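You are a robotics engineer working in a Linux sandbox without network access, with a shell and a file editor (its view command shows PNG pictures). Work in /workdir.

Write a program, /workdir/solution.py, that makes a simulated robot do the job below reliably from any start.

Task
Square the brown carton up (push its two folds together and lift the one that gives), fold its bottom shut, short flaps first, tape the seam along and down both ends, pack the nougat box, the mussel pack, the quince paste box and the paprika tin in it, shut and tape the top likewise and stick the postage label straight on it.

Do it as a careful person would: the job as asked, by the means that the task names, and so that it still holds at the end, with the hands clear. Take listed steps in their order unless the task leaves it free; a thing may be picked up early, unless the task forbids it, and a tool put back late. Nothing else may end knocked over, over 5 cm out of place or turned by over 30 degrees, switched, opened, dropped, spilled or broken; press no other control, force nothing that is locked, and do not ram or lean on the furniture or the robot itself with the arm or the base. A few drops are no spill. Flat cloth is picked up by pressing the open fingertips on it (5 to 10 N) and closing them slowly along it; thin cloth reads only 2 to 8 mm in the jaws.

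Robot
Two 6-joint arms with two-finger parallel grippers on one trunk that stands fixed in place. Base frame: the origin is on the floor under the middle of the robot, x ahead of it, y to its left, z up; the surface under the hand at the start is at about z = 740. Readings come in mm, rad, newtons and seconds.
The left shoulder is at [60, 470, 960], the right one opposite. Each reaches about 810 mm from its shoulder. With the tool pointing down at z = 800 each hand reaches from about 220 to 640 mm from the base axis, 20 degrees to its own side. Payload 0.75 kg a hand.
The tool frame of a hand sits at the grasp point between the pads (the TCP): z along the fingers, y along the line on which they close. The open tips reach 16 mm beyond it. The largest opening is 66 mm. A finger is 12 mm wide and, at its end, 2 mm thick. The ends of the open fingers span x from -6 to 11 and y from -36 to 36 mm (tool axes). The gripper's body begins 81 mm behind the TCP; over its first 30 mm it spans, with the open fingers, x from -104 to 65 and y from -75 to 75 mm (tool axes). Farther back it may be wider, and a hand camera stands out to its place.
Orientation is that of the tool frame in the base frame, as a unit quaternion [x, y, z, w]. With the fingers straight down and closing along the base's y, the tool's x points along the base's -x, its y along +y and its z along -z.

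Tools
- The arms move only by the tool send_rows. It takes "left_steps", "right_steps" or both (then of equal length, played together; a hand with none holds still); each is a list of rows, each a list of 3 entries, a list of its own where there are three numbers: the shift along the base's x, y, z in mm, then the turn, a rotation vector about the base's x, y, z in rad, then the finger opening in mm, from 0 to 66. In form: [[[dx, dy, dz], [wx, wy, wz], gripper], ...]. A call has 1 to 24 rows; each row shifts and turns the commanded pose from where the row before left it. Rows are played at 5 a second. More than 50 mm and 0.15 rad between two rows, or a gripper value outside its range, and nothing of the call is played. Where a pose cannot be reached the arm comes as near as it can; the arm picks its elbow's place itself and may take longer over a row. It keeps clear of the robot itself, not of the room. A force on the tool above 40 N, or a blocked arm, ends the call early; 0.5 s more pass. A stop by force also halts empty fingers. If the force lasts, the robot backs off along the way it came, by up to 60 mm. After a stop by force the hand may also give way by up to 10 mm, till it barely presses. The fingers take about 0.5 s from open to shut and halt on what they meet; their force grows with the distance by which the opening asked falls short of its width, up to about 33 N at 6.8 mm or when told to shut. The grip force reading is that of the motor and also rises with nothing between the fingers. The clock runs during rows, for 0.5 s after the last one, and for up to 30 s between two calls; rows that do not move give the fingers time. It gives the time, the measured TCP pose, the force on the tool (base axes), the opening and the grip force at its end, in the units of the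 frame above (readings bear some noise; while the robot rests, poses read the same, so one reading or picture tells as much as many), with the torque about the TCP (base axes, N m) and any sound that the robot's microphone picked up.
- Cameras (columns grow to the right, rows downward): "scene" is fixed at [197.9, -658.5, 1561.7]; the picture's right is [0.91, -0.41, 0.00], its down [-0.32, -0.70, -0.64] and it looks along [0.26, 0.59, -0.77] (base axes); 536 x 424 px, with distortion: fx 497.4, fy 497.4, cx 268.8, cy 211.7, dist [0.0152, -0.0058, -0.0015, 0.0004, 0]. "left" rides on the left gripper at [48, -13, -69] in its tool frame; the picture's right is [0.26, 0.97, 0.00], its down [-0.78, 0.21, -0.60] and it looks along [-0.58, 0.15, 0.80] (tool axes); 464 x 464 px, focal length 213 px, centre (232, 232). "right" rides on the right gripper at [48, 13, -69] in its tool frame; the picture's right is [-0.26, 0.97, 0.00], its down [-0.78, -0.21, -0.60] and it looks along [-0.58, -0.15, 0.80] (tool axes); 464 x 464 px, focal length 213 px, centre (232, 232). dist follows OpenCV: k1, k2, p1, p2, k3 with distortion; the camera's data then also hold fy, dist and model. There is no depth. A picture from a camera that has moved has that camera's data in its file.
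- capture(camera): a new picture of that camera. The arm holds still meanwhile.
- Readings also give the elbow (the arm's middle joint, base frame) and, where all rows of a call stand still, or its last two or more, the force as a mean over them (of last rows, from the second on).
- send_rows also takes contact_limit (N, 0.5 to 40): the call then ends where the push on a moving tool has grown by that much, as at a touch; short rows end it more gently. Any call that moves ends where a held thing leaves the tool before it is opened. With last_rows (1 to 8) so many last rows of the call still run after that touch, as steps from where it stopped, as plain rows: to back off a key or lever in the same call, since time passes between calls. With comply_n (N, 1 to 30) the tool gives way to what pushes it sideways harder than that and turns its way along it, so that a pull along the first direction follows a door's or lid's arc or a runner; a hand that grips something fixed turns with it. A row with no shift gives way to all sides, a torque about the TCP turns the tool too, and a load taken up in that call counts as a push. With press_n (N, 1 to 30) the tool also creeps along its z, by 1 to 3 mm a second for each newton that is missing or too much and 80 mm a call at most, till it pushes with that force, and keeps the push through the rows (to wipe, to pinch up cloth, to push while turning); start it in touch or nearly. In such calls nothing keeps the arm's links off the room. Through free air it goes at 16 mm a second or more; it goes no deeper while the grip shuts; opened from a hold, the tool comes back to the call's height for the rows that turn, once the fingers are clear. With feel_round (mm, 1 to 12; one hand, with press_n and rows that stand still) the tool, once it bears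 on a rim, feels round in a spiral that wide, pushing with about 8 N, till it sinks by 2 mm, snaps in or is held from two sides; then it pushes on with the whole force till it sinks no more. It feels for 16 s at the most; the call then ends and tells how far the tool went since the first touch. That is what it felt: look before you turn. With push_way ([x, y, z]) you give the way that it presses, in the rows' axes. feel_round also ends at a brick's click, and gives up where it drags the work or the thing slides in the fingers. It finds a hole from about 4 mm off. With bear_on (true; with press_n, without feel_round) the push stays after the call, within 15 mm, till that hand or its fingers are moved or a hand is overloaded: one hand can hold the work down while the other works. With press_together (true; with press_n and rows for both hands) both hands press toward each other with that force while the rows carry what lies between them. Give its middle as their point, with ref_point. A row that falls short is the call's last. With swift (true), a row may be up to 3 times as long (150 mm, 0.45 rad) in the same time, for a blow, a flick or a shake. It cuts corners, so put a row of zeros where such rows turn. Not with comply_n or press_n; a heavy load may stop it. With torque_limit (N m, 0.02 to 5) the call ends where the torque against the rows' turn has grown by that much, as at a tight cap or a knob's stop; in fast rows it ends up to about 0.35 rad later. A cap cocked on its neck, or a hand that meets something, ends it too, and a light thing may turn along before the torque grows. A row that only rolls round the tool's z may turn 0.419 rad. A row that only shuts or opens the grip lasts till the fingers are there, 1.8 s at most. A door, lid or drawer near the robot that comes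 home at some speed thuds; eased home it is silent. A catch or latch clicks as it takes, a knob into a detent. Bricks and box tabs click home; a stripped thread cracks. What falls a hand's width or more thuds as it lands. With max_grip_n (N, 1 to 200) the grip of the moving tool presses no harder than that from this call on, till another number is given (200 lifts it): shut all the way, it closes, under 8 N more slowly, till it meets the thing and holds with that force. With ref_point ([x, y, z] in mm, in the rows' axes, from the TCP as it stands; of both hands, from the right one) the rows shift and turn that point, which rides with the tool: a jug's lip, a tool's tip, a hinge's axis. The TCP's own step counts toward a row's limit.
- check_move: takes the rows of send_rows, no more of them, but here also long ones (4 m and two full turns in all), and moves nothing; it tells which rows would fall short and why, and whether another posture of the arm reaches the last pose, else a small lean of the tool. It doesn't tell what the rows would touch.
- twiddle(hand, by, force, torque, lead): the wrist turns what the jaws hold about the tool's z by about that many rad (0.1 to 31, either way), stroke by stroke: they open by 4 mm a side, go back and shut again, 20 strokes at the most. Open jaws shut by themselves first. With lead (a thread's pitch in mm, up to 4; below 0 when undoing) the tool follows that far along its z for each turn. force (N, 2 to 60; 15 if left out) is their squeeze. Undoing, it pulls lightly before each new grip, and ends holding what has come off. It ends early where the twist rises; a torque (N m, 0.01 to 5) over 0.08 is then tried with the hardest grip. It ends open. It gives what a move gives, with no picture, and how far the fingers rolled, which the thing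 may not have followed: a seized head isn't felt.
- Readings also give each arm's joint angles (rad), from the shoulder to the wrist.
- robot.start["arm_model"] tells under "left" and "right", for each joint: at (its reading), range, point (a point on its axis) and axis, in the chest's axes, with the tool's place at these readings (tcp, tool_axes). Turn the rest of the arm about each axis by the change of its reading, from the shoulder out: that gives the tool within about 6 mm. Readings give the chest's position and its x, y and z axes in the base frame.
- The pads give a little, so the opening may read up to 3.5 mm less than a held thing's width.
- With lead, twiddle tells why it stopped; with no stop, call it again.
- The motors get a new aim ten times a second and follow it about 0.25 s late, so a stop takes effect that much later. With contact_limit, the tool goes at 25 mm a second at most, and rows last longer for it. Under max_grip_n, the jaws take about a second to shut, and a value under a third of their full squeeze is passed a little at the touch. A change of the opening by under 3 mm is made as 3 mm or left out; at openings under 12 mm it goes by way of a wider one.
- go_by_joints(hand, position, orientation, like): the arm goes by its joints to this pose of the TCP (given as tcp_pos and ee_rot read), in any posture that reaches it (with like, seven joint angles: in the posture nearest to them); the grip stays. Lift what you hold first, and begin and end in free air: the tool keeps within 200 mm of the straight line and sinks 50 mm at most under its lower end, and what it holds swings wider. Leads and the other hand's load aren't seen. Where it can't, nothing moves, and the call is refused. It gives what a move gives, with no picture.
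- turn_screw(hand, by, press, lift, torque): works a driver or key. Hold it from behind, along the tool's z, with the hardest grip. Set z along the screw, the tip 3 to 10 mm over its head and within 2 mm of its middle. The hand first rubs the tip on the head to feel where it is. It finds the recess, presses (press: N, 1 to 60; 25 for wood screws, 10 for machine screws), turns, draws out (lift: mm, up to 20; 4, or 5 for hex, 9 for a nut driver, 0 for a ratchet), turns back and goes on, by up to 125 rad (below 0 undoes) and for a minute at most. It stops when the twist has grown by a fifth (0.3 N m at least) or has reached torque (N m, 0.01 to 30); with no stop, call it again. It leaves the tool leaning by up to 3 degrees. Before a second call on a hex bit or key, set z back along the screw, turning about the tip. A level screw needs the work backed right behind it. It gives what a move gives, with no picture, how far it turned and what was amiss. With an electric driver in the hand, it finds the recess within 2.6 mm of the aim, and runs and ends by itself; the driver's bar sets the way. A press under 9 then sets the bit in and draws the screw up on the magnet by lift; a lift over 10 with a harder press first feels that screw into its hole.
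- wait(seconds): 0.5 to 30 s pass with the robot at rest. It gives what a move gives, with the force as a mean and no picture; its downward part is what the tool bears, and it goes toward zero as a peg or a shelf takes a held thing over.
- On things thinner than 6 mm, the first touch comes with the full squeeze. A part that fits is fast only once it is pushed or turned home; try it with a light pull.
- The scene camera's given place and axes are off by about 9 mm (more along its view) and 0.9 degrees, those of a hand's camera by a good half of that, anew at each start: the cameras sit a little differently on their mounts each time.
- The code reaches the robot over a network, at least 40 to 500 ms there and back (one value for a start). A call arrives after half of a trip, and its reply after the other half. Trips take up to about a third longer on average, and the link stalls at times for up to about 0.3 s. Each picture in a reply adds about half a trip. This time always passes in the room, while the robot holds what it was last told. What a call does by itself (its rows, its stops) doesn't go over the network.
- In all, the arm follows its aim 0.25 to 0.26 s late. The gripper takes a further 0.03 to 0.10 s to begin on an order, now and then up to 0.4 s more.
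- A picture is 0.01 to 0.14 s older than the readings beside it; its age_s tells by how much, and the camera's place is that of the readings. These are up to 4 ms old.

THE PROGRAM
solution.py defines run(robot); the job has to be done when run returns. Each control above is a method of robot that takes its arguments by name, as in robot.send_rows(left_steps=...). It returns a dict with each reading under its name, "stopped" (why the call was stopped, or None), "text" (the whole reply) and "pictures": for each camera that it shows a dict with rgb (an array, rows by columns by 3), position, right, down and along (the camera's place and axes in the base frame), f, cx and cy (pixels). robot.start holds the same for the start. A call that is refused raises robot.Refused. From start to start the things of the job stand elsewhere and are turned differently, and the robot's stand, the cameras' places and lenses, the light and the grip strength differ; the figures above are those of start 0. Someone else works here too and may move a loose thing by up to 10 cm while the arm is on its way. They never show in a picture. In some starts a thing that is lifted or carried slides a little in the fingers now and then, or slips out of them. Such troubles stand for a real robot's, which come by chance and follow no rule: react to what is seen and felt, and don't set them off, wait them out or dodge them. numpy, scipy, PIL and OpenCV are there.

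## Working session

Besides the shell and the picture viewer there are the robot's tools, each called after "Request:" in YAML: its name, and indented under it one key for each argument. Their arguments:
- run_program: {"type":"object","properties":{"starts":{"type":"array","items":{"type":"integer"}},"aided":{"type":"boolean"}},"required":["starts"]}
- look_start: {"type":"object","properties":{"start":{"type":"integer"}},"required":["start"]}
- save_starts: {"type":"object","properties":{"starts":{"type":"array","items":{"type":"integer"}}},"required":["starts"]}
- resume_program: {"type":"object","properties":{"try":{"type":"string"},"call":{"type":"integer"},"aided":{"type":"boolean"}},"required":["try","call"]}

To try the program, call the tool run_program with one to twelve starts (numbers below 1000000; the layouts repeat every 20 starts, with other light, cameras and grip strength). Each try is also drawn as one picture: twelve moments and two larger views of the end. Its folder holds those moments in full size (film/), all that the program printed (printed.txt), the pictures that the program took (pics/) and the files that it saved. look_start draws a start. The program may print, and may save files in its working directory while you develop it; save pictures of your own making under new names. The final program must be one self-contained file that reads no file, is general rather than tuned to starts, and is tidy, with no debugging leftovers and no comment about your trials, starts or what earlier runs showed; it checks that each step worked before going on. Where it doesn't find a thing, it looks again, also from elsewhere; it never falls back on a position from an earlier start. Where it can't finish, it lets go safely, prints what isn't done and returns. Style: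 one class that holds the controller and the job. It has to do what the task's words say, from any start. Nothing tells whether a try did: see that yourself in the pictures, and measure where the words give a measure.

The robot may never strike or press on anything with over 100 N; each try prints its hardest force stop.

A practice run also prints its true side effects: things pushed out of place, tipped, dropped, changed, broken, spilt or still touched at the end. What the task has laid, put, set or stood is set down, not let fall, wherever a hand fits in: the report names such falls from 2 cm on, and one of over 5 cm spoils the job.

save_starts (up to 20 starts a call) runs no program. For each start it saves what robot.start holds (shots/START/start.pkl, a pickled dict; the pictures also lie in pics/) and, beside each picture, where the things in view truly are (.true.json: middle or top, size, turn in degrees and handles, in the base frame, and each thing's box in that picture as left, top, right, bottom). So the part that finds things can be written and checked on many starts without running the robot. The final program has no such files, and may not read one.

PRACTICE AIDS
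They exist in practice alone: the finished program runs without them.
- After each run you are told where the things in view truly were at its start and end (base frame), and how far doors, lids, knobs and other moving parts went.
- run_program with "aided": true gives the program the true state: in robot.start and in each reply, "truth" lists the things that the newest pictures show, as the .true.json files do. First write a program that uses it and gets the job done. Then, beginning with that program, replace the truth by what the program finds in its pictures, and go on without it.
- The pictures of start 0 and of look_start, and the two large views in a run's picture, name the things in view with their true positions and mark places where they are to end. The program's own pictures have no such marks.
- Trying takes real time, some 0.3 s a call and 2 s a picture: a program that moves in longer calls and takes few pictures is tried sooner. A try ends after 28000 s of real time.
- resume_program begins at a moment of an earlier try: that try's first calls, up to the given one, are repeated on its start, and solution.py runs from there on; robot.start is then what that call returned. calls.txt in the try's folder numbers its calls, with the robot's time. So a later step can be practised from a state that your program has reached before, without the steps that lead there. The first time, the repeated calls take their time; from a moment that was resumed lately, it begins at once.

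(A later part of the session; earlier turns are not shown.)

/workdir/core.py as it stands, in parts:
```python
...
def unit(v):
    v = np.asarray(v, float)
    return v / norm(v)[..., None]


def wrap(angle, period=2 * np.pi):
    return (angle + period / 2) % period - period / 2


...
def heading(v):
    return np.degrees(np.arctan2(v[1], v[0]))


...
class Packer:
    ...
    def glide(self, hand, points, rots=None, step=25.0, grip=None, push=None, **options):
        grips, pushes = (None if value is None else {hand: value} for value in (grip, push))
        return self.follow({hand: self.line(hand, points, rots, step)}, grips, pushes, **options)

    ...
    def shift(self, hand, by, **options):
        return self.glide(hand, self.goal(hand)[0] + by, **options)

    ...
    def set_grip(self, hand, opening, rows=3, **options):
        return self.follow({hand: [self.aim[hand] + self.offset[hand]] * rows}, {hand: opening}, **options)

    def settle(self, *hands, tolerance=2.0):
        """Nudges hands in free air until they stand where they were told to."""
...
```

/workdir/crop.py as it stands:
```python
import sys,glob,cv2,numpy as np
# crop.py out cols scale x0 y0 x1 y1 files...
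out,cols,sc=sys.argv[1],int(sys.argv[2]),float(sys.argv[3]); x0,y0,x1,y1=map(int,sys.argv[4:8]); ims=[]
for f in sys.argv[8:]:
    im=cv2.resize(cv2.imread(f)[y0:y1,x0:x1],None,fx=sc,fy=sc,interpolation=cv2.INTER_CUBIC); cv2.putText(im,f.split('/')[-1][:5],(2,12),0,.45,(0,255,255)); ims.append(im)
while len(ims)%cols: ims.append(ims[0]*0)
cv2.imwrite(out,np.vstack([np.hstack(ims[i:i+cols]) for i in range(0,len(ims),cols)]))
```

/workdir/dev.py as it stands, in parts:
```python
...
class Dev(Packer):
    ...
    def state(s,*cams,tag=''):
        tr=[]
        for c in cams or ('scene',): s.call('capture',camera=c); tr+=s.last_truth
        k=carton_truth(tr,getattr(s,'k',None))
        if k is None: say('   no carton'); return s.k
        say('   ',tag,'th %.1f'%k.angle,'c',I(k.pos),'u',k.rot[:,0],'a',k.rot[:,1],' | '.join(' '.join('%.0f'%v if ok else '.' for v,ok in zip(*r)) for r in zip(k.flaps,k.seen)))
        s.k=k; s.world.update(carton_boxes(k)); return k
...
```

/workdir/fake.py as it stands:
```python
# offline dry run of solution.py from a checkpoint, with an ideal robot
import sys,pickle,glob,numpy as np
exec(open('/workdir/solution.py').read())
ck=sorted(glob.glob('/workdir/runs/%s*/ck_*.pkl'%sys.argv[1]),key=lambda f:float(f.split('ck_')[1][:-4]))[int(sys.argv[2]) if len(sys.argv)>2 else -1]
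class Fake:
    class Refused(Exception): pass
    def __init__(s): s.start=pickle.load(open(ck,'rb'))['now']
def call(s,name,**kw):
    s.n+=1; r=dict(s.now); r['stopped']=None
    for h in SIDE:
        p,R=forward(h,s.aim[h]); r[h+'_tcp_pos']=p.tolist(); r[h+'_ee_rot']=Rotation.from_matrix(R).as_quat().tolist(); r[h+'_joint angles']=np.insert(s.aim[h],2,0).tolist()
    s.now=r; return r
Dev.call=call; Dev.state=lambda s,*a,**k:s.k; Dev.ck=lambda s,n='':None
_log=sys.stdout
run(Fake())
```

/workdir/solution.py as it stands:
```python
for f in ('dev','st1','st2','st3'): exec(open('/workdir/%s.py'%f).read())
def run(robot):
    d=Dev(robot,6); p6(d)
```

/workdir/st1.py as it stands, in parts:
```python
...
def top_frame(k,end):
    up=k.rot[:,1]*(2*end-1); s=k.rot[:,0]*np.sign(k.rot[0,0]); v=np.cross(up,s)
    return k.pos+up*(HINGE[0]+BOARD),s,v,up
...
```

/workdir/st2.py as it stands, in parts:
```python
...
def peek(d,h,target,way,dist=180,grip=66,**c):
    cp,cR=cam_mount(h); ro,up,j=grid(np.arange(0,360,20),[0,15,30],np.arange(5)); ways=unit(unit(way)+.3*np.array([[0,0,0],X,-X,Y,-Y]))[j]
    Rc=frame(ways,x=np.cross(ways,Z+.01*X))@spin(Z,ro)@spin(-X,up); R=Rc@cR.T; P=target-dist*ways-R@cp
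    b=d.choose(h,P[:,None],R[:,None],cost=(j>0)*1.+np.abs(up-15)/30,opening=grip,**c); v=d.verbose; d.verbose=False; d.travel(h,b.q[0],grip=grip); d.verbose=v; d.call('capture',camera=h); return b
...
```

Request:
resume_program:
  try: "076_start6"
  call: 570
  aided: true

```text
start 6: the program ran to its end; ended at 890 s after 39 calls; force stops 0; side effects: pc label is still touched; picture: runs/078_start6/film.png
truly, at the start (base frame, mm): brown carton middle [431.0, -128.0, 742.0], turned -90.0 degrees; nougat box middle [572.0, 200.0, 759.0], turned 87.0 degrees; brown carton inside top [388.0, -128.0, 816.0], turned -90.0 degrees; mussel pack middle [486.0, 193.0, 762.0], turned 82.0 degrees; quince paste box middle [398.0, 326.0, 766.0], turned 81.0 degrees; paprika tin middle [518.0, 315.0, 781.0], turned 91.0 degrees; postage label middle [372.0, 203.0, 823.0], turned 85.0 degrees; label feeder middle [346.0, 206.0, 785.0], turned 85.0 degrees; brown carton left bottom flap middle [349.0, -95.0, 748.0], turned to 0.0 degrees (shut 90.0, open 0.0); brown carton front bottom flap middle [345.0, -128.0, 742.0], turned to 0.0 degrees (shut 90.0, open 0.0); brown carton left wall middle [431.0, -95.0, 748.0], turned to 2.0 degrees (shut 90.0, open 0.0); parcel board middle [451.0, 246.0, 744.0], turned 85.0 degrees; brown carton left top flap middle [512.0, -95.0, 748.0], turned to 0.0 degrees (shut 90.0, open 0.0); brown carton back bottom flap middle [346.0, -273.0, 751.0], turned to 0.0 degrees (shut 90.0, open 0.0); brown carton front top flap middle [516.0, -128.0, 742.0], turned to 0.0 degrees (shut 90.0, open 0.0); brown carton back wall middle [431.0, -273.0, 751.0], turned to 178.0 degrees (shut 90.0, open 0.0)
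truly, at the end (base frame, mm): brown carton middle [387.0, -22.0, 790.0], turned -6.0 degrees; postage label middle [406.0, 210.0, 859.0], turned 88.0 degrees; brown carton front top flap middle [383.0, -58.0, 838.0], turned to 89.9 degrees (shut 90.0, open 0.0); parcel board middle [451.0, 246.0, 744.0], turned 85.0 degrees; label feeder middle [346.0, 206.0, 785.0], turned 85.0 degrees; brown carton right top flap middle [447.0, -101.0, 834.0], turned to 90.0 degrees (shut 90.0, open 0.0); brown carton left top flap middle [308.0, -90.0, 834.0], turned to 90.0 degrees (shut 90.0, open 0.0); brown carton back top flap middle [372.0, -132.0, 838.0], turned to 90.3 degrees (shut 90.0, open 0.0); brown carton right wall middle [484.0, -106.0, 790.0], turned to 91.6 degrees (shut 90.0, open 0.0); brown carton left wall middle [271.0, -85.0, 790.0], turned to 91.6 degrees (shut 90.0, open 0.0); brown carton back wall middle [368.0, -169.0, 790.0], turned to 88.4 degrees (shut 90.0, open 0.0); yellow t-shirt middle [773.0, 235.0, 776.0], its own corners (two of the hem, then the upper outer ends) [[694.0, 230.0, 745.0], [766.0, 239.0, 745.0], [822.0, 136.0, 745.0], [718.0, 311.0, 745.0]], the middle of its top edge [856.0, 213.0, 749.0], 20% lying open; washing basin middle [770.0, 225.0, 770.0], turned -90.0 degrees; carton leaflet middle [770.0, -180.0, 873.0], turned -90.0 degrees
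truly, parts that move: brown carton left bottom flap turns from 90 (shut) to 0 (open) degrees: 0 at the start, 0 to 0 on the way, 0 at the end; brown carton front bottom flap turns from 90 (shut) to 0 (open) degrees: 0 at the start, 0 to 0 on the way, 0 at the end; brown carton left wall turns from 90 (shut) to 0 (open) degrees: 2 at the start, 2 to 91.6 on the way, 91.6 at the end; brown carton left top flap turns from 90 (shut) to 0 (open) degrees: 0 at the start, 0 to 90 on the way, 90 at the end; brown carton back bottom flap turns from 90 (shut) to 0 (open) degrees: 0 at the start, 0 to 0 on the way, 0 at the end; brown carton front top flap turns from 90 (shut) to 0 (open) degrees: 0 at the start, 0 to 89.9 on the way, 89.9 at the end; brown carton back wall turns from 90 (shut) to 0 (open) degrees: 178 at the start, 88.4 to 178 on the way, 88.4 at the end; brown carton right wall turns from 90 (shut) to 0 (open) degrees: 91.6 at the start, 91.6 to 91.6 on the way, 91.6 at the end
CK shoved 586
CK label 609
```

```bash
cd /workdir && R=$(ls -d runs/078*/); cat $R/log.txt | sed 's/ a \[.*\] / /' | cut -c1-170; python3 crop.py v/a.png 4 0.6 0 0 464 464 $(ls $R/pics/*_right.png | tail -4) $(ls $R/pics/*_left.png | tail -4)
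```

```text
loaded /workdir/runs/076_start6/ck_850.10.pkl
     th 91.6 c 372 -173 790 u [ 0.91 -0.41 -0.  ] . . . . | 90 90 90 90
[579]  l 402 -91 810 e -0 -0 -0 F -9 11 5 gap 0.0 | r 335 -256 805 e 0 -1 -4 F -7 -5 5
[580]  l 403 -92 811 e 0 -1 -0 F -0 17 4 gap 0.0 | r 335 -255 804 e 1 0 -4 F -11 -11 5
[581]  l 362 -9 804 e -8 -2 -7 F 10 -2 -9 gap 0.0 | r 363 -186 808 e 6 -2 -1 F -9 -14 5
[582]  l 369 -4 806 e -1 2 -5 F 9 -9 -7 gap 0.0 | r 360 -184 807 e 3 0 -2 F 1 -1 5
[583]  l 372 18 807 e -0 2 -4 F 8 -10 -8 gap 0.0 | r 355 -207 806 e -1 0 -3 F 6 3 -8
[584]  l 373 33 866 e -1 2 -5 F 9 -10 -7 gap 0.0 | r 353 -223 868 e -1 -0 -1 F 7 4 -6
     th 91.6 c 378 -96 790 u [ 1.  -0.1 -0. ] . . . . | 90 90 90 90
CK shoved call 586 t 871.7
   tight: label feeder 3 @2 (11 20 -15); parcel board 50 @2 (-24 64 -91)
[591]  l 422 236 831 e -1 0 1 F 10 -0 -8 gap 25.9
     th 91.6 c 378 -96 790 u [ 1.  -0.1  0. ] . . . . | 90 90 90 90
    {'name': 'postage label', 'centre': [372.0, 203.0, 823.0], 'size': [76.0, 114.0, 0.0], 'yaw': 85.0, 'tilt': 0, 'foot_top_z': [822.0, 824.0]}
[597]  l 422 234 836 e -1 -2 6 F 2 1 -2 gap 0.0
     th 91.6 c 378 -96 790 u [ 1.  -0.1  0. ] . . . . | 90 90 90 90
    {'name': 'postage label', 'centre': [371.0, 203.0, 830.0], 'size': [76.0, 114.0, 0.0], 'yaw': 85.0, 'tilt': 0, 'foot_top_z': [823.0, 837.0]}
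[601]  l 438 235 841 e -0 0 1 F -11 1 3 gap 0.0
     th 91.6 c 378 -96 790 u [ 1.  -0.1  0. ] . . . . | 90 90 90 90
    {'name': 'postage label', 'centre': [387.0, 204.0, 832.0], 'size': [76.0, 114.0, 0.0], 'yaw': 85.0, 'tilt': 7, 'foot_top_z': [821.0, 843.0]}
[605]  l 452 234 889 e -1 1 -0 F -0 -1 -7 gap 0.0
     th 91.6 c 378 -96 790 u [ 1.  -0.1  0. ] . . . . | 90 90 90 90
    {'name': 'postage label', 'centre': [406.0, 210.0, 858.0], 'size': [76.0, 114.0, 0.0], 'yaw': 88.0, 'tilt': 38, 'foot_top_z': [825.0, 891.0]}
CK label call 609 t 890.4
```

View /workdir/v/a.png

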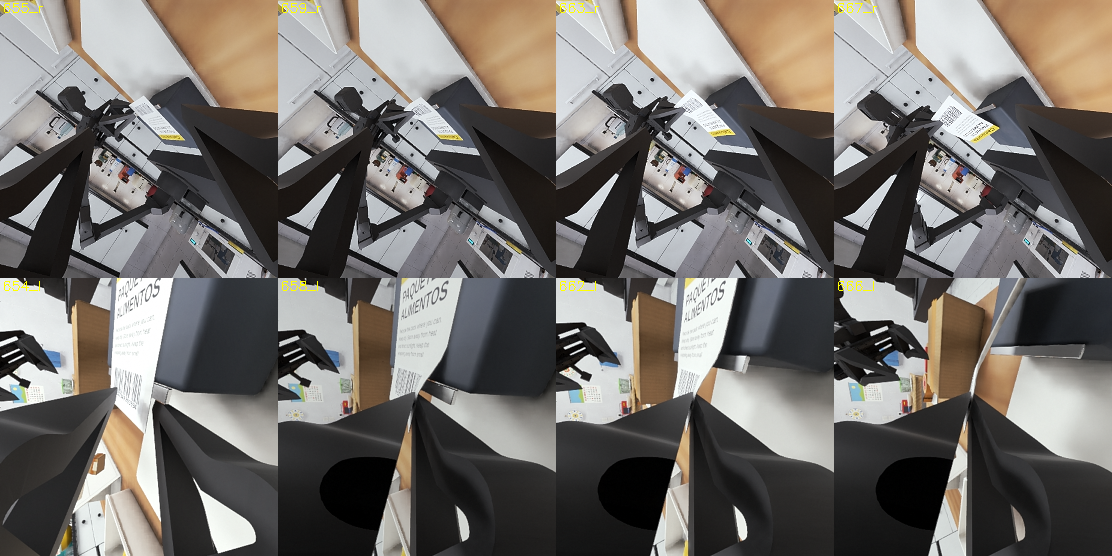

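```bash
cd /workdir; cat >> st3.py <<'EOF'
def lay_label(d,k):
    top,s,v,up=top_frame(k,TOP); L=d.label; d.verbose=False; c=top+30*v; Rl=np.column_stack([-s,-v,up]); R=Rl@L.rot.T; P=c-R@L.pos+3*up
    tip=P+R@TIP; away=unit((tip-c)*[1,1,0])
    def see(*cams):
        d.state(*cams); t=d.truth['postage label']; say('    label',I((t['centre']-top)@np.column_stack([s,v,up])),'yaw %.0f'%wrap(t['yaw']-90-heading(s),180),t['tilt'],vec(*t['foot_top_z'])-top[2])
    d.shift('left',80*Z); peek(d,'right',c+30*up,unit(v*1-.3*s-.5*up),270)
    d.glide('left',P+120*up-16*away,R,step=15); d.settle('left'); see('scene','right'); d.ck('above')
    for z,a in ((85,16),(65,16),(45,10),(25,4),(10,1),(0,0)):
        d.glide('left',P+z*up-a*away,step=6); see('right')
    d.ck('down'); d.set_grip('left',12); see('right','left'); d.glide('left',P+2*up-35*R[:,2]*[1,1,0],step=5); see('right','left'); d.shift('left',60*up+30*v); see('scene','right')
def p7(d):
    k=d.state(); lay_label(d,k); d.ck('laid')
EOF
sed -i 's/p6(d)/p7(d)/' solution.py; python3 fake.py 078 2>&1 | cut -c1-130 | grep -v '^\[\|label'| tail
```

```text
loaded /workdir/runs/078_start6/ck_890.40.pkl
```

Request:
resume_program:
  try: "078_start6"
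  call: 609
  aided: true

```text
start 6: the program ran to its end; ended at 919 s after 32 calls; force stops 0; side effects: none; picture: runs/079_start6/film.png
truly, at the start (base frame, mm): brown carton middle [431.0, -128.0, 742.0], turned -90.0 degrees; nougat box middle [572.0, 200.0, 759.0], turned 87.0 degrees; brown carton inside top [388.0, -128.0, 816.0], turned -90.0 degrees; mussel pack middle [486.0, 193.0, 762.0], turned 82.0 degrees; quince paste box middle [398.0, 326.0, 766.0], turned 81.0 degrees; paprika tin middle [518.0, 315.0, 781.0], turned 91.0 degrees; postage label middle [372.0, 203.0, 823.0], turned 85.0 degrees; label feeder middle [346.0, 206.0, 785.0], turned 85.0 degrees; brown carton left bottom flap middle [349.0, -95.0, 748.0], turned to 0.0 degrees (shut 90.0, open 0.0); brown carton front bottom flap middle [345.0, -128.0, 742.0], turned to 0.0 degrees (shut 90.0, open 0.0); brown carton left wall middle [431.0, -95.0, 748.0], turned to 2.0 degrees (shut 90.0, open 0.0); parcel board middle [451.0, 246.0, 744.0], turned 85.0 degrees; brown carton left top flap middle [512.0, -95.0, 748.0], turned to 0.0 degrees (shut 90.0, open 0.0); brown carton back bottom flap middle [346.0, -273.0, 751.0], turned to 0.0 degrees (shut 90.0, open 0.0); brown carton front top flap middle [516.0, -128.0, 742.0], turned to 0.0 degrees (shut 90.0, open 0.0); brown carton back wall middle [431.0, -273.0, 751.0], turned to 178.0 degrees (shut 90.0, open 0.0)
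truly, at the end (base frame, mm): brown carton middle [387.0, -21.0, 790.0], turned -6.0 degrees; postage label middle [385.0, -63.0, 841.0], turned 84.0 degrees; brown carton front top flap middle [384.0, -58.0, 838.0], turned to 89.9 degrees (shut 90.0, open 0.0); brown carton right top flap middle [447.0, -100.0, 834.0], turned to 90.0 degrees (shut 90.0, open 0.0); brown carton back top flap middle [372.0, -132.0, 838.0], turned to 90.3 degrees (shut 90.0, open 0.0); brown carton right wall middle [484.0, -105.0, 790.0], turned to 91.6 degrees (shut 90.0, open 0.0); brown carton left top flap middle [308.0, -89.0, 834.0], turned to 90.0 degrees (shut 90.0, open 0.0); brown carton back wall middle [369.0, -168.0, 790.0], turned to 88.4 degrees (shut 90.0, open 0.0); brown carton front bottom flap middle [384.0, -58.0, 742.0], turned to 90.0 degrees (shut 90.0, open 0.0); brown carton left wall middle [271.0, -84.0, 790.0], turned to 91.6 degrees (shut 90.0, open 0.0); label feeder middle [346.0, 206.0, 785.0], turned 85.0 degrees; parcel board middle [451.0, 246.0, 744.0], turned 85.0 degrees; red tape gun middle [463.0, -482.0, 777.0], turned 2.0 degrees; tape gun board middle [460.0, -490.0, 744.0], turned -90.0 degrees; carton leaflet middle [770.0, -180.0, 873.0], turned -90.0 degrees; yellow t-shirt middle [773.0, 235.0, 776.0], its own corners (two of the hem, then the upper outer ends) [[694.0, 230.0, 745.0], [766.0, 239.0, 745.0], [822.0, 136.0, 745.0], [718.0, 311.0, 745.0]], the middle of its top edge [856.0, 213.0, 749.0], 20% lying open
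truly, parts that move: brown carton left bottom flap turns from 90 (shut) to 0 (open) degrees: 0 at the start, 0 to 0 on the way, 0 at the end; brown carton front bottom flap turns from 90 (shut) to 0 (open) degrees: 0 at the start, 0 to 90 on the way, 90 at the end; brown carton left wall turns from 90 (shut) to 0 (open) degrees: 2 at the start, 2 to 91.6 on the way, 91.6 at the end; brown carton left top flap turns from 90 (shut) to 0 (open) degrees: 0 at the start, 0 to 90 on the way, 90 at the end; brown carton back bottom flap turns from 90 (shut) to 0 (open) degrees: 0 at the start, 0 to 0 on the way, 0 at the end; brown carton front top flap turns from 90 (shut) to 0 (open) degrees: 0 at the start, 0 to 89.9 on the way, 89.9 at the end; brown carton back wall turns from 90 (shut) to 0 (open) degrees: 178 at the start, 88.4 to 178 on the way, 88.4 at the end; brown carton right top flap turns from 90 (shut) to 0 (open) degrees: 90 at the start, 90 to 90 on the way, 90 at the end
CK above 618
CK down 631
CK laid 641
```

```bash
cd /workdir && R=$(ls -d runs/079*/); cat $R/log.txt | grep -v ' th ' | cut -c1-170; python3 crop.py v/a.png 5 0.9 110 110 350 350 $(ls $R/pics/*_right.png | tail -10)
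```

```text
loaded /workdir/runs/078_start6/ck_890.40.pkl
    label -7 33 99 yaw 4 38 [ 65.09 132.09]
CK above call 618 t 901.7
    label -7 34 63 yaw 4 38 [28.09 97.09]
    label -6 33 42 yaw 4 38 [ 8.09 77.09]
    label -2 33 28 yaw 4 34 [-1.91 57.09]
    label 0 32 17 yaw 2 23 [-2.91 37.09]
    label 3 31 9 yaw 1 10 [-2.91 21.09]
    label 3 33 5 yaw -0 0 [-1.91 13.09]
CK down call 631 t 911.5
    label 4 33 3 yaw -0 0 [-1.91  8.09]
    label 4 33 -1 yaw -0 0 [-1.91  0.09]
    label 4 33 -1 yaw -0 0 [-1.91  0.09]
CK laid call 641 t 918.7
```

View /workdir/v/a.png

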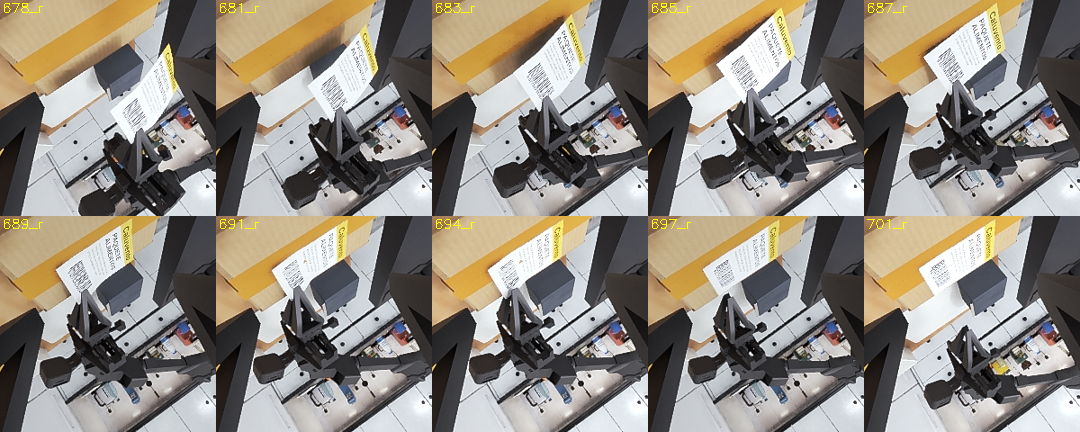

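```bash
cd /workdir; python3 - <<'EOF'
import cv2,numpy as np
ims=[]
for i in range(20):
    im=cv2.resize(cv2.imread(f'shots/{i}/pics/000_scene.png'),None,fx=.56,fy=.56,interpolation=cv2.INTER_AREA); cv2.putText(im,str(i),(2,14),0,.5,(0,255,255),2); ims.append(im)
cv2.imwrite('v/a.png',np.vstack([np.hstack(ims[i:i+5]) for i in range(0,20,5)]))
print(cv2.__version__,hasattr(cv2,'SIFT_create'))
EOF
```

```text
4.12.0 True
```

View /workdir/v/a.png

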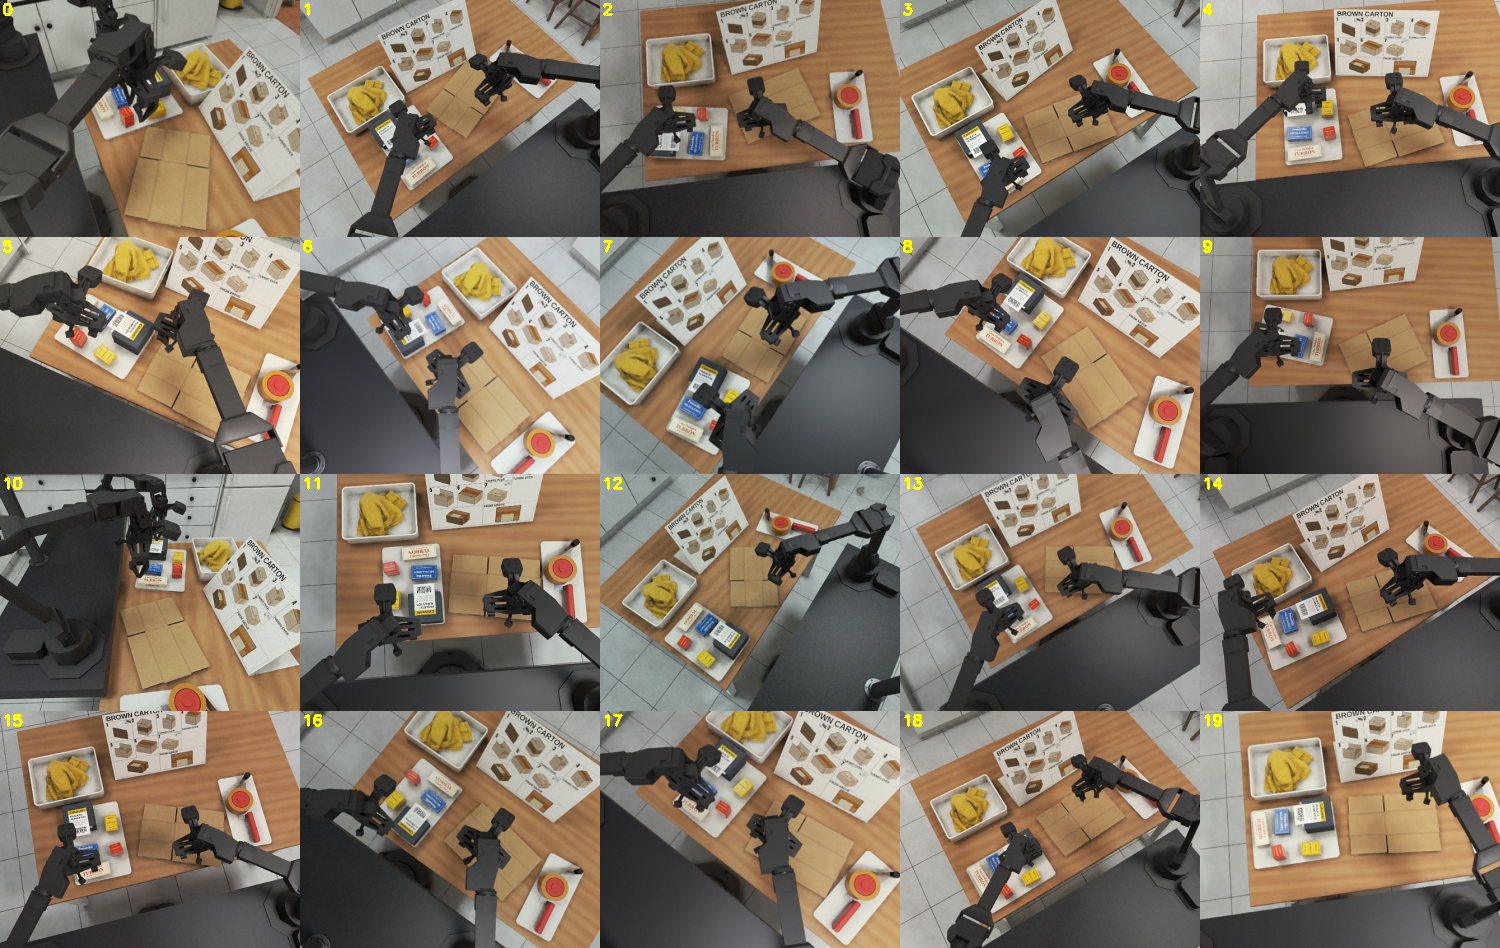

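```bash
cd /workdir; ls; ls src; wc -l src/*.py *.py; cat src/00_head.py src/10_math.py src/15_carton.py
```

```text
__pycache__
an1.py
an2.py
an3.py
an4.py
an5.py
an6.py
an7.py
an8.py
build.py
cam.py
core.py
crop.py
dev.py
exp_buckle.py
fake.py
last.sh
lay.py
lib.py
mont.py
pics
runs
shots
solution.py
src
st1.py
st2.py
st3.py
start0
stiff.pkl
t1.py
tr.py
v
00_head.py
10_math.py
15_carton.py
20_motion.py
    34 src/00_head.py
   158 src/10_math.py
    47 src/15_carton.py
   325 src/20_motion.py
    18 an1.py
    70 an2.py
    29 an3.py
    15 an4.py
     7 an5.py
    22 an6.py
    13 an7.py
    13 an8.py
     4 build.py
    17 cam.py
   565 core.py
     7 crop.py
   102 dev.py
    27 exp_buckle.py
    15 fake.py
    19 lay.py
   202 lib.py
    17 mont.py
     3 solution.py
   415 st1.py
   170 st2.py
   175 st3.py
    17 t1.py
    21 tr.py
  2527 total
"""Squares up a flat carton, shuts and tapes its bottom, packs it, seals it and labels it.

Lengths are in mm and poses are true poses in the base frame: the joint readings plus
offsets that the program finds from its own pictures.
"""
import itertools
from types import SimpleNamespace as Record

import cv2
import numpy as np
from scipy.optimize import least_squares
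from scipy.sparse.csgraph import dijkstra
from scipy.spatial.transform import Rotation

X, Y, Z = np.eye(3)
SIDE = {"left": -1.0, "right": 1.0}
OTHER = {"left": "right", "right": "left"}
TABLE = 740.0

# The arms.
LOW = np.array([-3.054, -1.815, 0.035, -3.054, -1.832, -3.054])
HIGH = np.array([3.054, 1.221, 3.106, 3.054, 2.199, 3.054])
UPPER_ARM, ELBOW_BEND, FOREARM, HAND = np.hypot(300, 60), np.arctan2(60, 300), 300.0, 199.7
STIFFNESS = np.array([200.0, 300.0, 300.0, 100.0, 100.0, 30.0])
JOINT_COST = np.array([1.5, 1.5, 1.2, 0.6, 0.7, 0.5])
TIP = np.array([0.0, 0.0, 16.0])
OPEN = 66.0


# The carton: its inner size, its flaps and its board. Walls go front, right, back, left; ends go bottom, top.
LENGTH, WIDTH, FLAP, BOARD = 210.0, 145.0, 73.0, 3.7
FRONT, RIGHT, BACK, LEFT = range(4)
BOTTOM, TOP = range(2)
HINGE = (48.5, 45.0, 48.5, 45.0)

def vec(*values):
    return np.array(values, float)


def norm(v):
    return np.linalg.norm(v, axis=-1)


def unit(v):
    v = np.asarray(v, float)
    return v / norm(v)[..., None]


def wrap(angle, period=2 * np.pi):
    return (angle + period / 2) % period - period / 2


def turn(rotvec):
    rotvec = np.asarray(rotvec, float)
    return Rotation.from_rotvec(rotvec.reshape(-1, 3)).as_matrix().reshape(rotvec.shape + (3,))


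def spin(axis, degrees):
    return turn(np.radians(degrees)[..., None] * unit(axis))


def rotvec(rot):
    return Rotation.from_matrix(rot.reshape(-1, 3, 3)).as_rotvec().reshape(rot.shape[:-1])


def heading(v):
    return np.degrees(np.arctan2(v[1], v[0]))


def frame(z, x=None, y=None):
    """The rotation with this z axis and its x (or y) axis as near as can be to the one given."""
    z = unit(z)
    x = np.cross(y, z) if x is None else np.asarray(x, float)
    x = unit(x - z * (x * z).sum(-1, keepdims=True))
    return np.stack([x, np.cross(z, x), z + 0 * x], -1)


def about(axis, angle):
    """Rotations about a coordinate axis (0, 1 or 2), for an array of angles in rad."""
    rot = np.zeros(np.shape(angle) + (3, 3))
    i, j = (axis + 1) % 3, (axis + 2) % 3
    rot[..., axis, axis] = 1
    rot[..., i, i] = rot[..., j, j] = np.cos(angle)
    rot[..., j, i] = np.sin(angle)
    rot[..., i, j] = -rot[..., j, i]
    return rot


def shoulder(hand):
    return vec(60, -470 * SIDE[hand], 960)


def links(hand, q):
    """Elbow, wrist, TCP and tool rotation for joint angles q (any number of them at once)."""
    s = SIDE[hand]
    base = about(2, s * q[..., 0])
    elbow = shoulder(hand) + UPPER_ARM * (base @ about(1, q[..., 1] + ELBOW_BEND))[..., 2]
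    fore = base @ about(1, q[..., 1] + q[..., 2])
    wrist = elbow + FOREARM * fore[..., 2]
    rot = fore @ about(2, s * q[..., 3]) @ about(1, q[..., 4]) @ about(2, s * q[..., 5])
    return elbow, wrist, wrist + HAND * rot[..., 2], rot


def forward(hand, q):
    return links(hand, q)[2:]


def inverse(hand, pos, rot, flipped=False):
    """Joint angles for tool poses, NaN where the pose is too far."""
    s = SIDE[hand]
    w = pos - HAND * rot[..., 2] - shoulder(hand)
    cos = ((w * w).sum(-1) - UPPER_ARM ** 2 - FOREARM ** 2) / (2 * UPPER_ARM * FOREARM)
    bend = np.arccos(np.clip(cos, -1, 1))
    q1 = np.arctan2(w[..., 1], w[..., 0])
    q2 = (np.arctan2(np.hypot(w[..., 0], w[..., 1]), w[..., 2]) - ELBOW_BEND
          - np.arctan2(FOREARM * np.sin(bend), UPPER_ARM + FOREARM * np.cos(bend)))
    q3 = bend + ELBOW_BEND
    m = np.swapaxes(about(2, q1) @ about(1, q2 + q3), -1, -2) @ rot
    q4 = wrap(s * np.arctan2(m[..., 1, 2], m[..., 0, 2]) + np.pi * flipped)
    q5 = np.arccos(np.clip(m[..., 2, 2], -1, 1)) * (-1 if flipped else 1)
    q6 = wrap(s * np.arctan2(m[..., 2, 1], -m[..., 2, 0]) + np.pi * flipped)
    q = np.stack([s * q1, q2, q3, q4, q5, q6], -1)
    return np.where(np.abs(cos)[..., None] <= 1, q, np.nan)


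def joint_drag(hand, q):
    """How far each joint sags under the arm's weight, and how far its friction makes it trail (rad)."""
    elbow, wrist, _, rot = links(hand, q)
    lever = 0.35 * elbow + 0.65 * wrist + 32 * rot[:, 2] - shoulder(hand)
    weight = np.hypot(lever[0], lever[1]) / 400
    return vec(0, 26 * weight, 4, 0, 1, 0) / 1000, vec(3.6, 7.5 + 13 * weight, 7.2, 3.6, 4.5, 4.3) / 1000


def joint_give(hand, q, force, point):
    """How far the joints give when a point of the tool (in its own frame) pushes with a force."""
    pos, rot = forward(hand, np.vstack([q, q + 1e-5 * np.eye(6)]))
    places = pos + rot @ point
    return (places[1:] - places[0]) @ force / 1e-2 / STIFFNESS


def between(start, end, count):
    """Poses after start up to end, in count even steps."""
    part = np.arange(1, count + 1)[:, None] / count
    swing = rotvec(end[1] @ start[1].T)
    return start[0] + part * (end[0] - start[0]), turn(part * swing) @ start[1]


def box(centre, size, rot=None, corner=0.0):
    """A box whose edges along its z are rounded by corner."""
    return Record(centre=np.array(centre, float), half=np.array(size, float) / 2,
                  rot=np.eye(3) if rot is None else rot, corner=corner)


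def box_distance(b, points):
    def outside(s, t):
        return np.hypot(np.maximum(s, 0), np.maximum(t, 0)) + np.minimum(np.maximum(s, t), 0)

    d = np.abs((points - b.centre) @ b.rot) - b.half
    return outside(outside(d[..., 0] + b.corner, d[..., 1] + b.corner) - b.corner, d[..., 2])


def gun_boxes(pos, rot):
    """The tape gun's roll, handle and head; its x points from the handle to the roller."""
    parts = {"gun roll": ((35, 9, 0), (108, 108, 58), 54), "gun handle": ((-87, -18, -3), (134, 24, 34), 0),
             "gun head": ((112, -30, 0), (84, 66, 58), 20)}
    return {name: box(pos + rot @ vec(*at), size, rot, corner) for name, (at, size, corner) in parts.items()}


def fill(b, radius):
    """Balls (x, y, z, radius) that roughly fill a box."""
    radius = min(radius, max(b.half.min(), 5.0))
    spans = np.maximum(b.half - radius, 0)
    axes = [np.linspace(-s, s, int(np.ceil(s / radius * 1.2)) + 1) for s in spans]
    points = np.array(list(itertools.product(*axes))) @ b.rot.T + b.centre
    return np.column_stack([points, np.full(len(points), radius)])


def hand_balls(hand, opening):
    """Balls that fill the fingers, and balls that fill the rest of the hand, in the tool frame."""
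    fingers, body = [], []
    for side in (-1, 1):
        for z in (15, 6, -4, -15, -27, -40):
            radius, half = 1 + (16 - z) * 0.197, 5 + (16 - z) * 0.41
            fingers += [(x * (half - radius), side * (opening / 2 + radius), z, radius) for x in (-1, 0, 1)]
        body += [(x, side * (opening / 2 + 12), -64, 14) for x in (-9, 9)]
        body += [(-95, side * 15, -107, 10), (-95, side * 15, -133, 10)]
    body += [(x, y, -91, 12) for x in (-24, 14) for y in np.linspace(-64, 64, 7)]
    body += [(x, 13 * SIDE[hand], -84, 16) for x in (34, 51)]
    body += [(x, 0, -120, 25) for x in (-45, -78)]
    body += [(0, 0, z, 35) for z in (-120, -155, -190, -220)]
    return np.array(fingers, float), np.array(body, float)


def tilted(tilt, azimuth):
    """The direction that leans from straight down by tilt toward azimuth (degrees)."""
    t, a = np.radians(np.broadcast_arrays(tilt, azimuth))
    return np.stack([np.sin(t) * np.cos(a), np.sin(t) * np.sin(a), -np.cos(t)], -1)


def grid(*axes):
    return [values.ravel() for values in np.meshgrid(*axes, indexing="ij")]


def changed(record, **changes):
    return Record(**{**vars(record), **changes})


def wall(carton, index):
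    """A wall's inner middle, its direction round the carton, its outward normal and its length.

    The carton's x runs along the front wall and its y from the bottom to the top; its angle is
    that of the fold between the front and the left wall, near 0 when flat and 90 when square.
    """
    u, axis, n = carton.rot.T
    e = u * np.cos(np.radians(carton.angle)) + n * np.sin(np.radians(carton.angle))
    along, middle, length = [(u, -e * WIDTH, LENGTH), (e, u * LENGTH, WIDTH),
                             (-u, e * WIDTH, LENGTH), (-e, -u * LENGTH, WIDTH)][index]
    return Record(middle=carton.pos + middle / 2, along=along, out=np.cross(axis, along), length=length)


def flap(carton, end, index, angle=None):
    """A flap's hinge, the way from there to its edge and its outward normal, folded in by angle."""
    w, up = wall(carton, index), carton.rot[:, 1] * (2 * end - 1)
    angle = np.radians(carton.flaps[end, index] if angle is None else angle)
    return Record(hinge=w.middle + HINGE[index] * up, along=w.along, length=w.length - 4,
                  way=up * np.cos(angle) - w.out * np.sin(angle), out=w.out * np.cos(angle) + up * np.sin(angle))


def carton_boxes(carton):
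    boxes = {}
    for index in range(4):
        w = wall(carton, index)
        boxes[f"carton wall {index}"] = box(w.middle + w.out * BOARD / 2, (w.length, 2 * HINGE[index], BOARD),
                                            frame(w.out, x=w.along))
        for end in (BOTTOM, TOP):
            f = flap(carton, end, index)
            boxes[f"carton flap {end}{index}"] = box(f.hinge + f.way * FLAP / 2 + f.out * BOARD / 2,
                                                     (f.length, FLAP, BOARD), frame(f.out, x=f.along))
    return boxes
```

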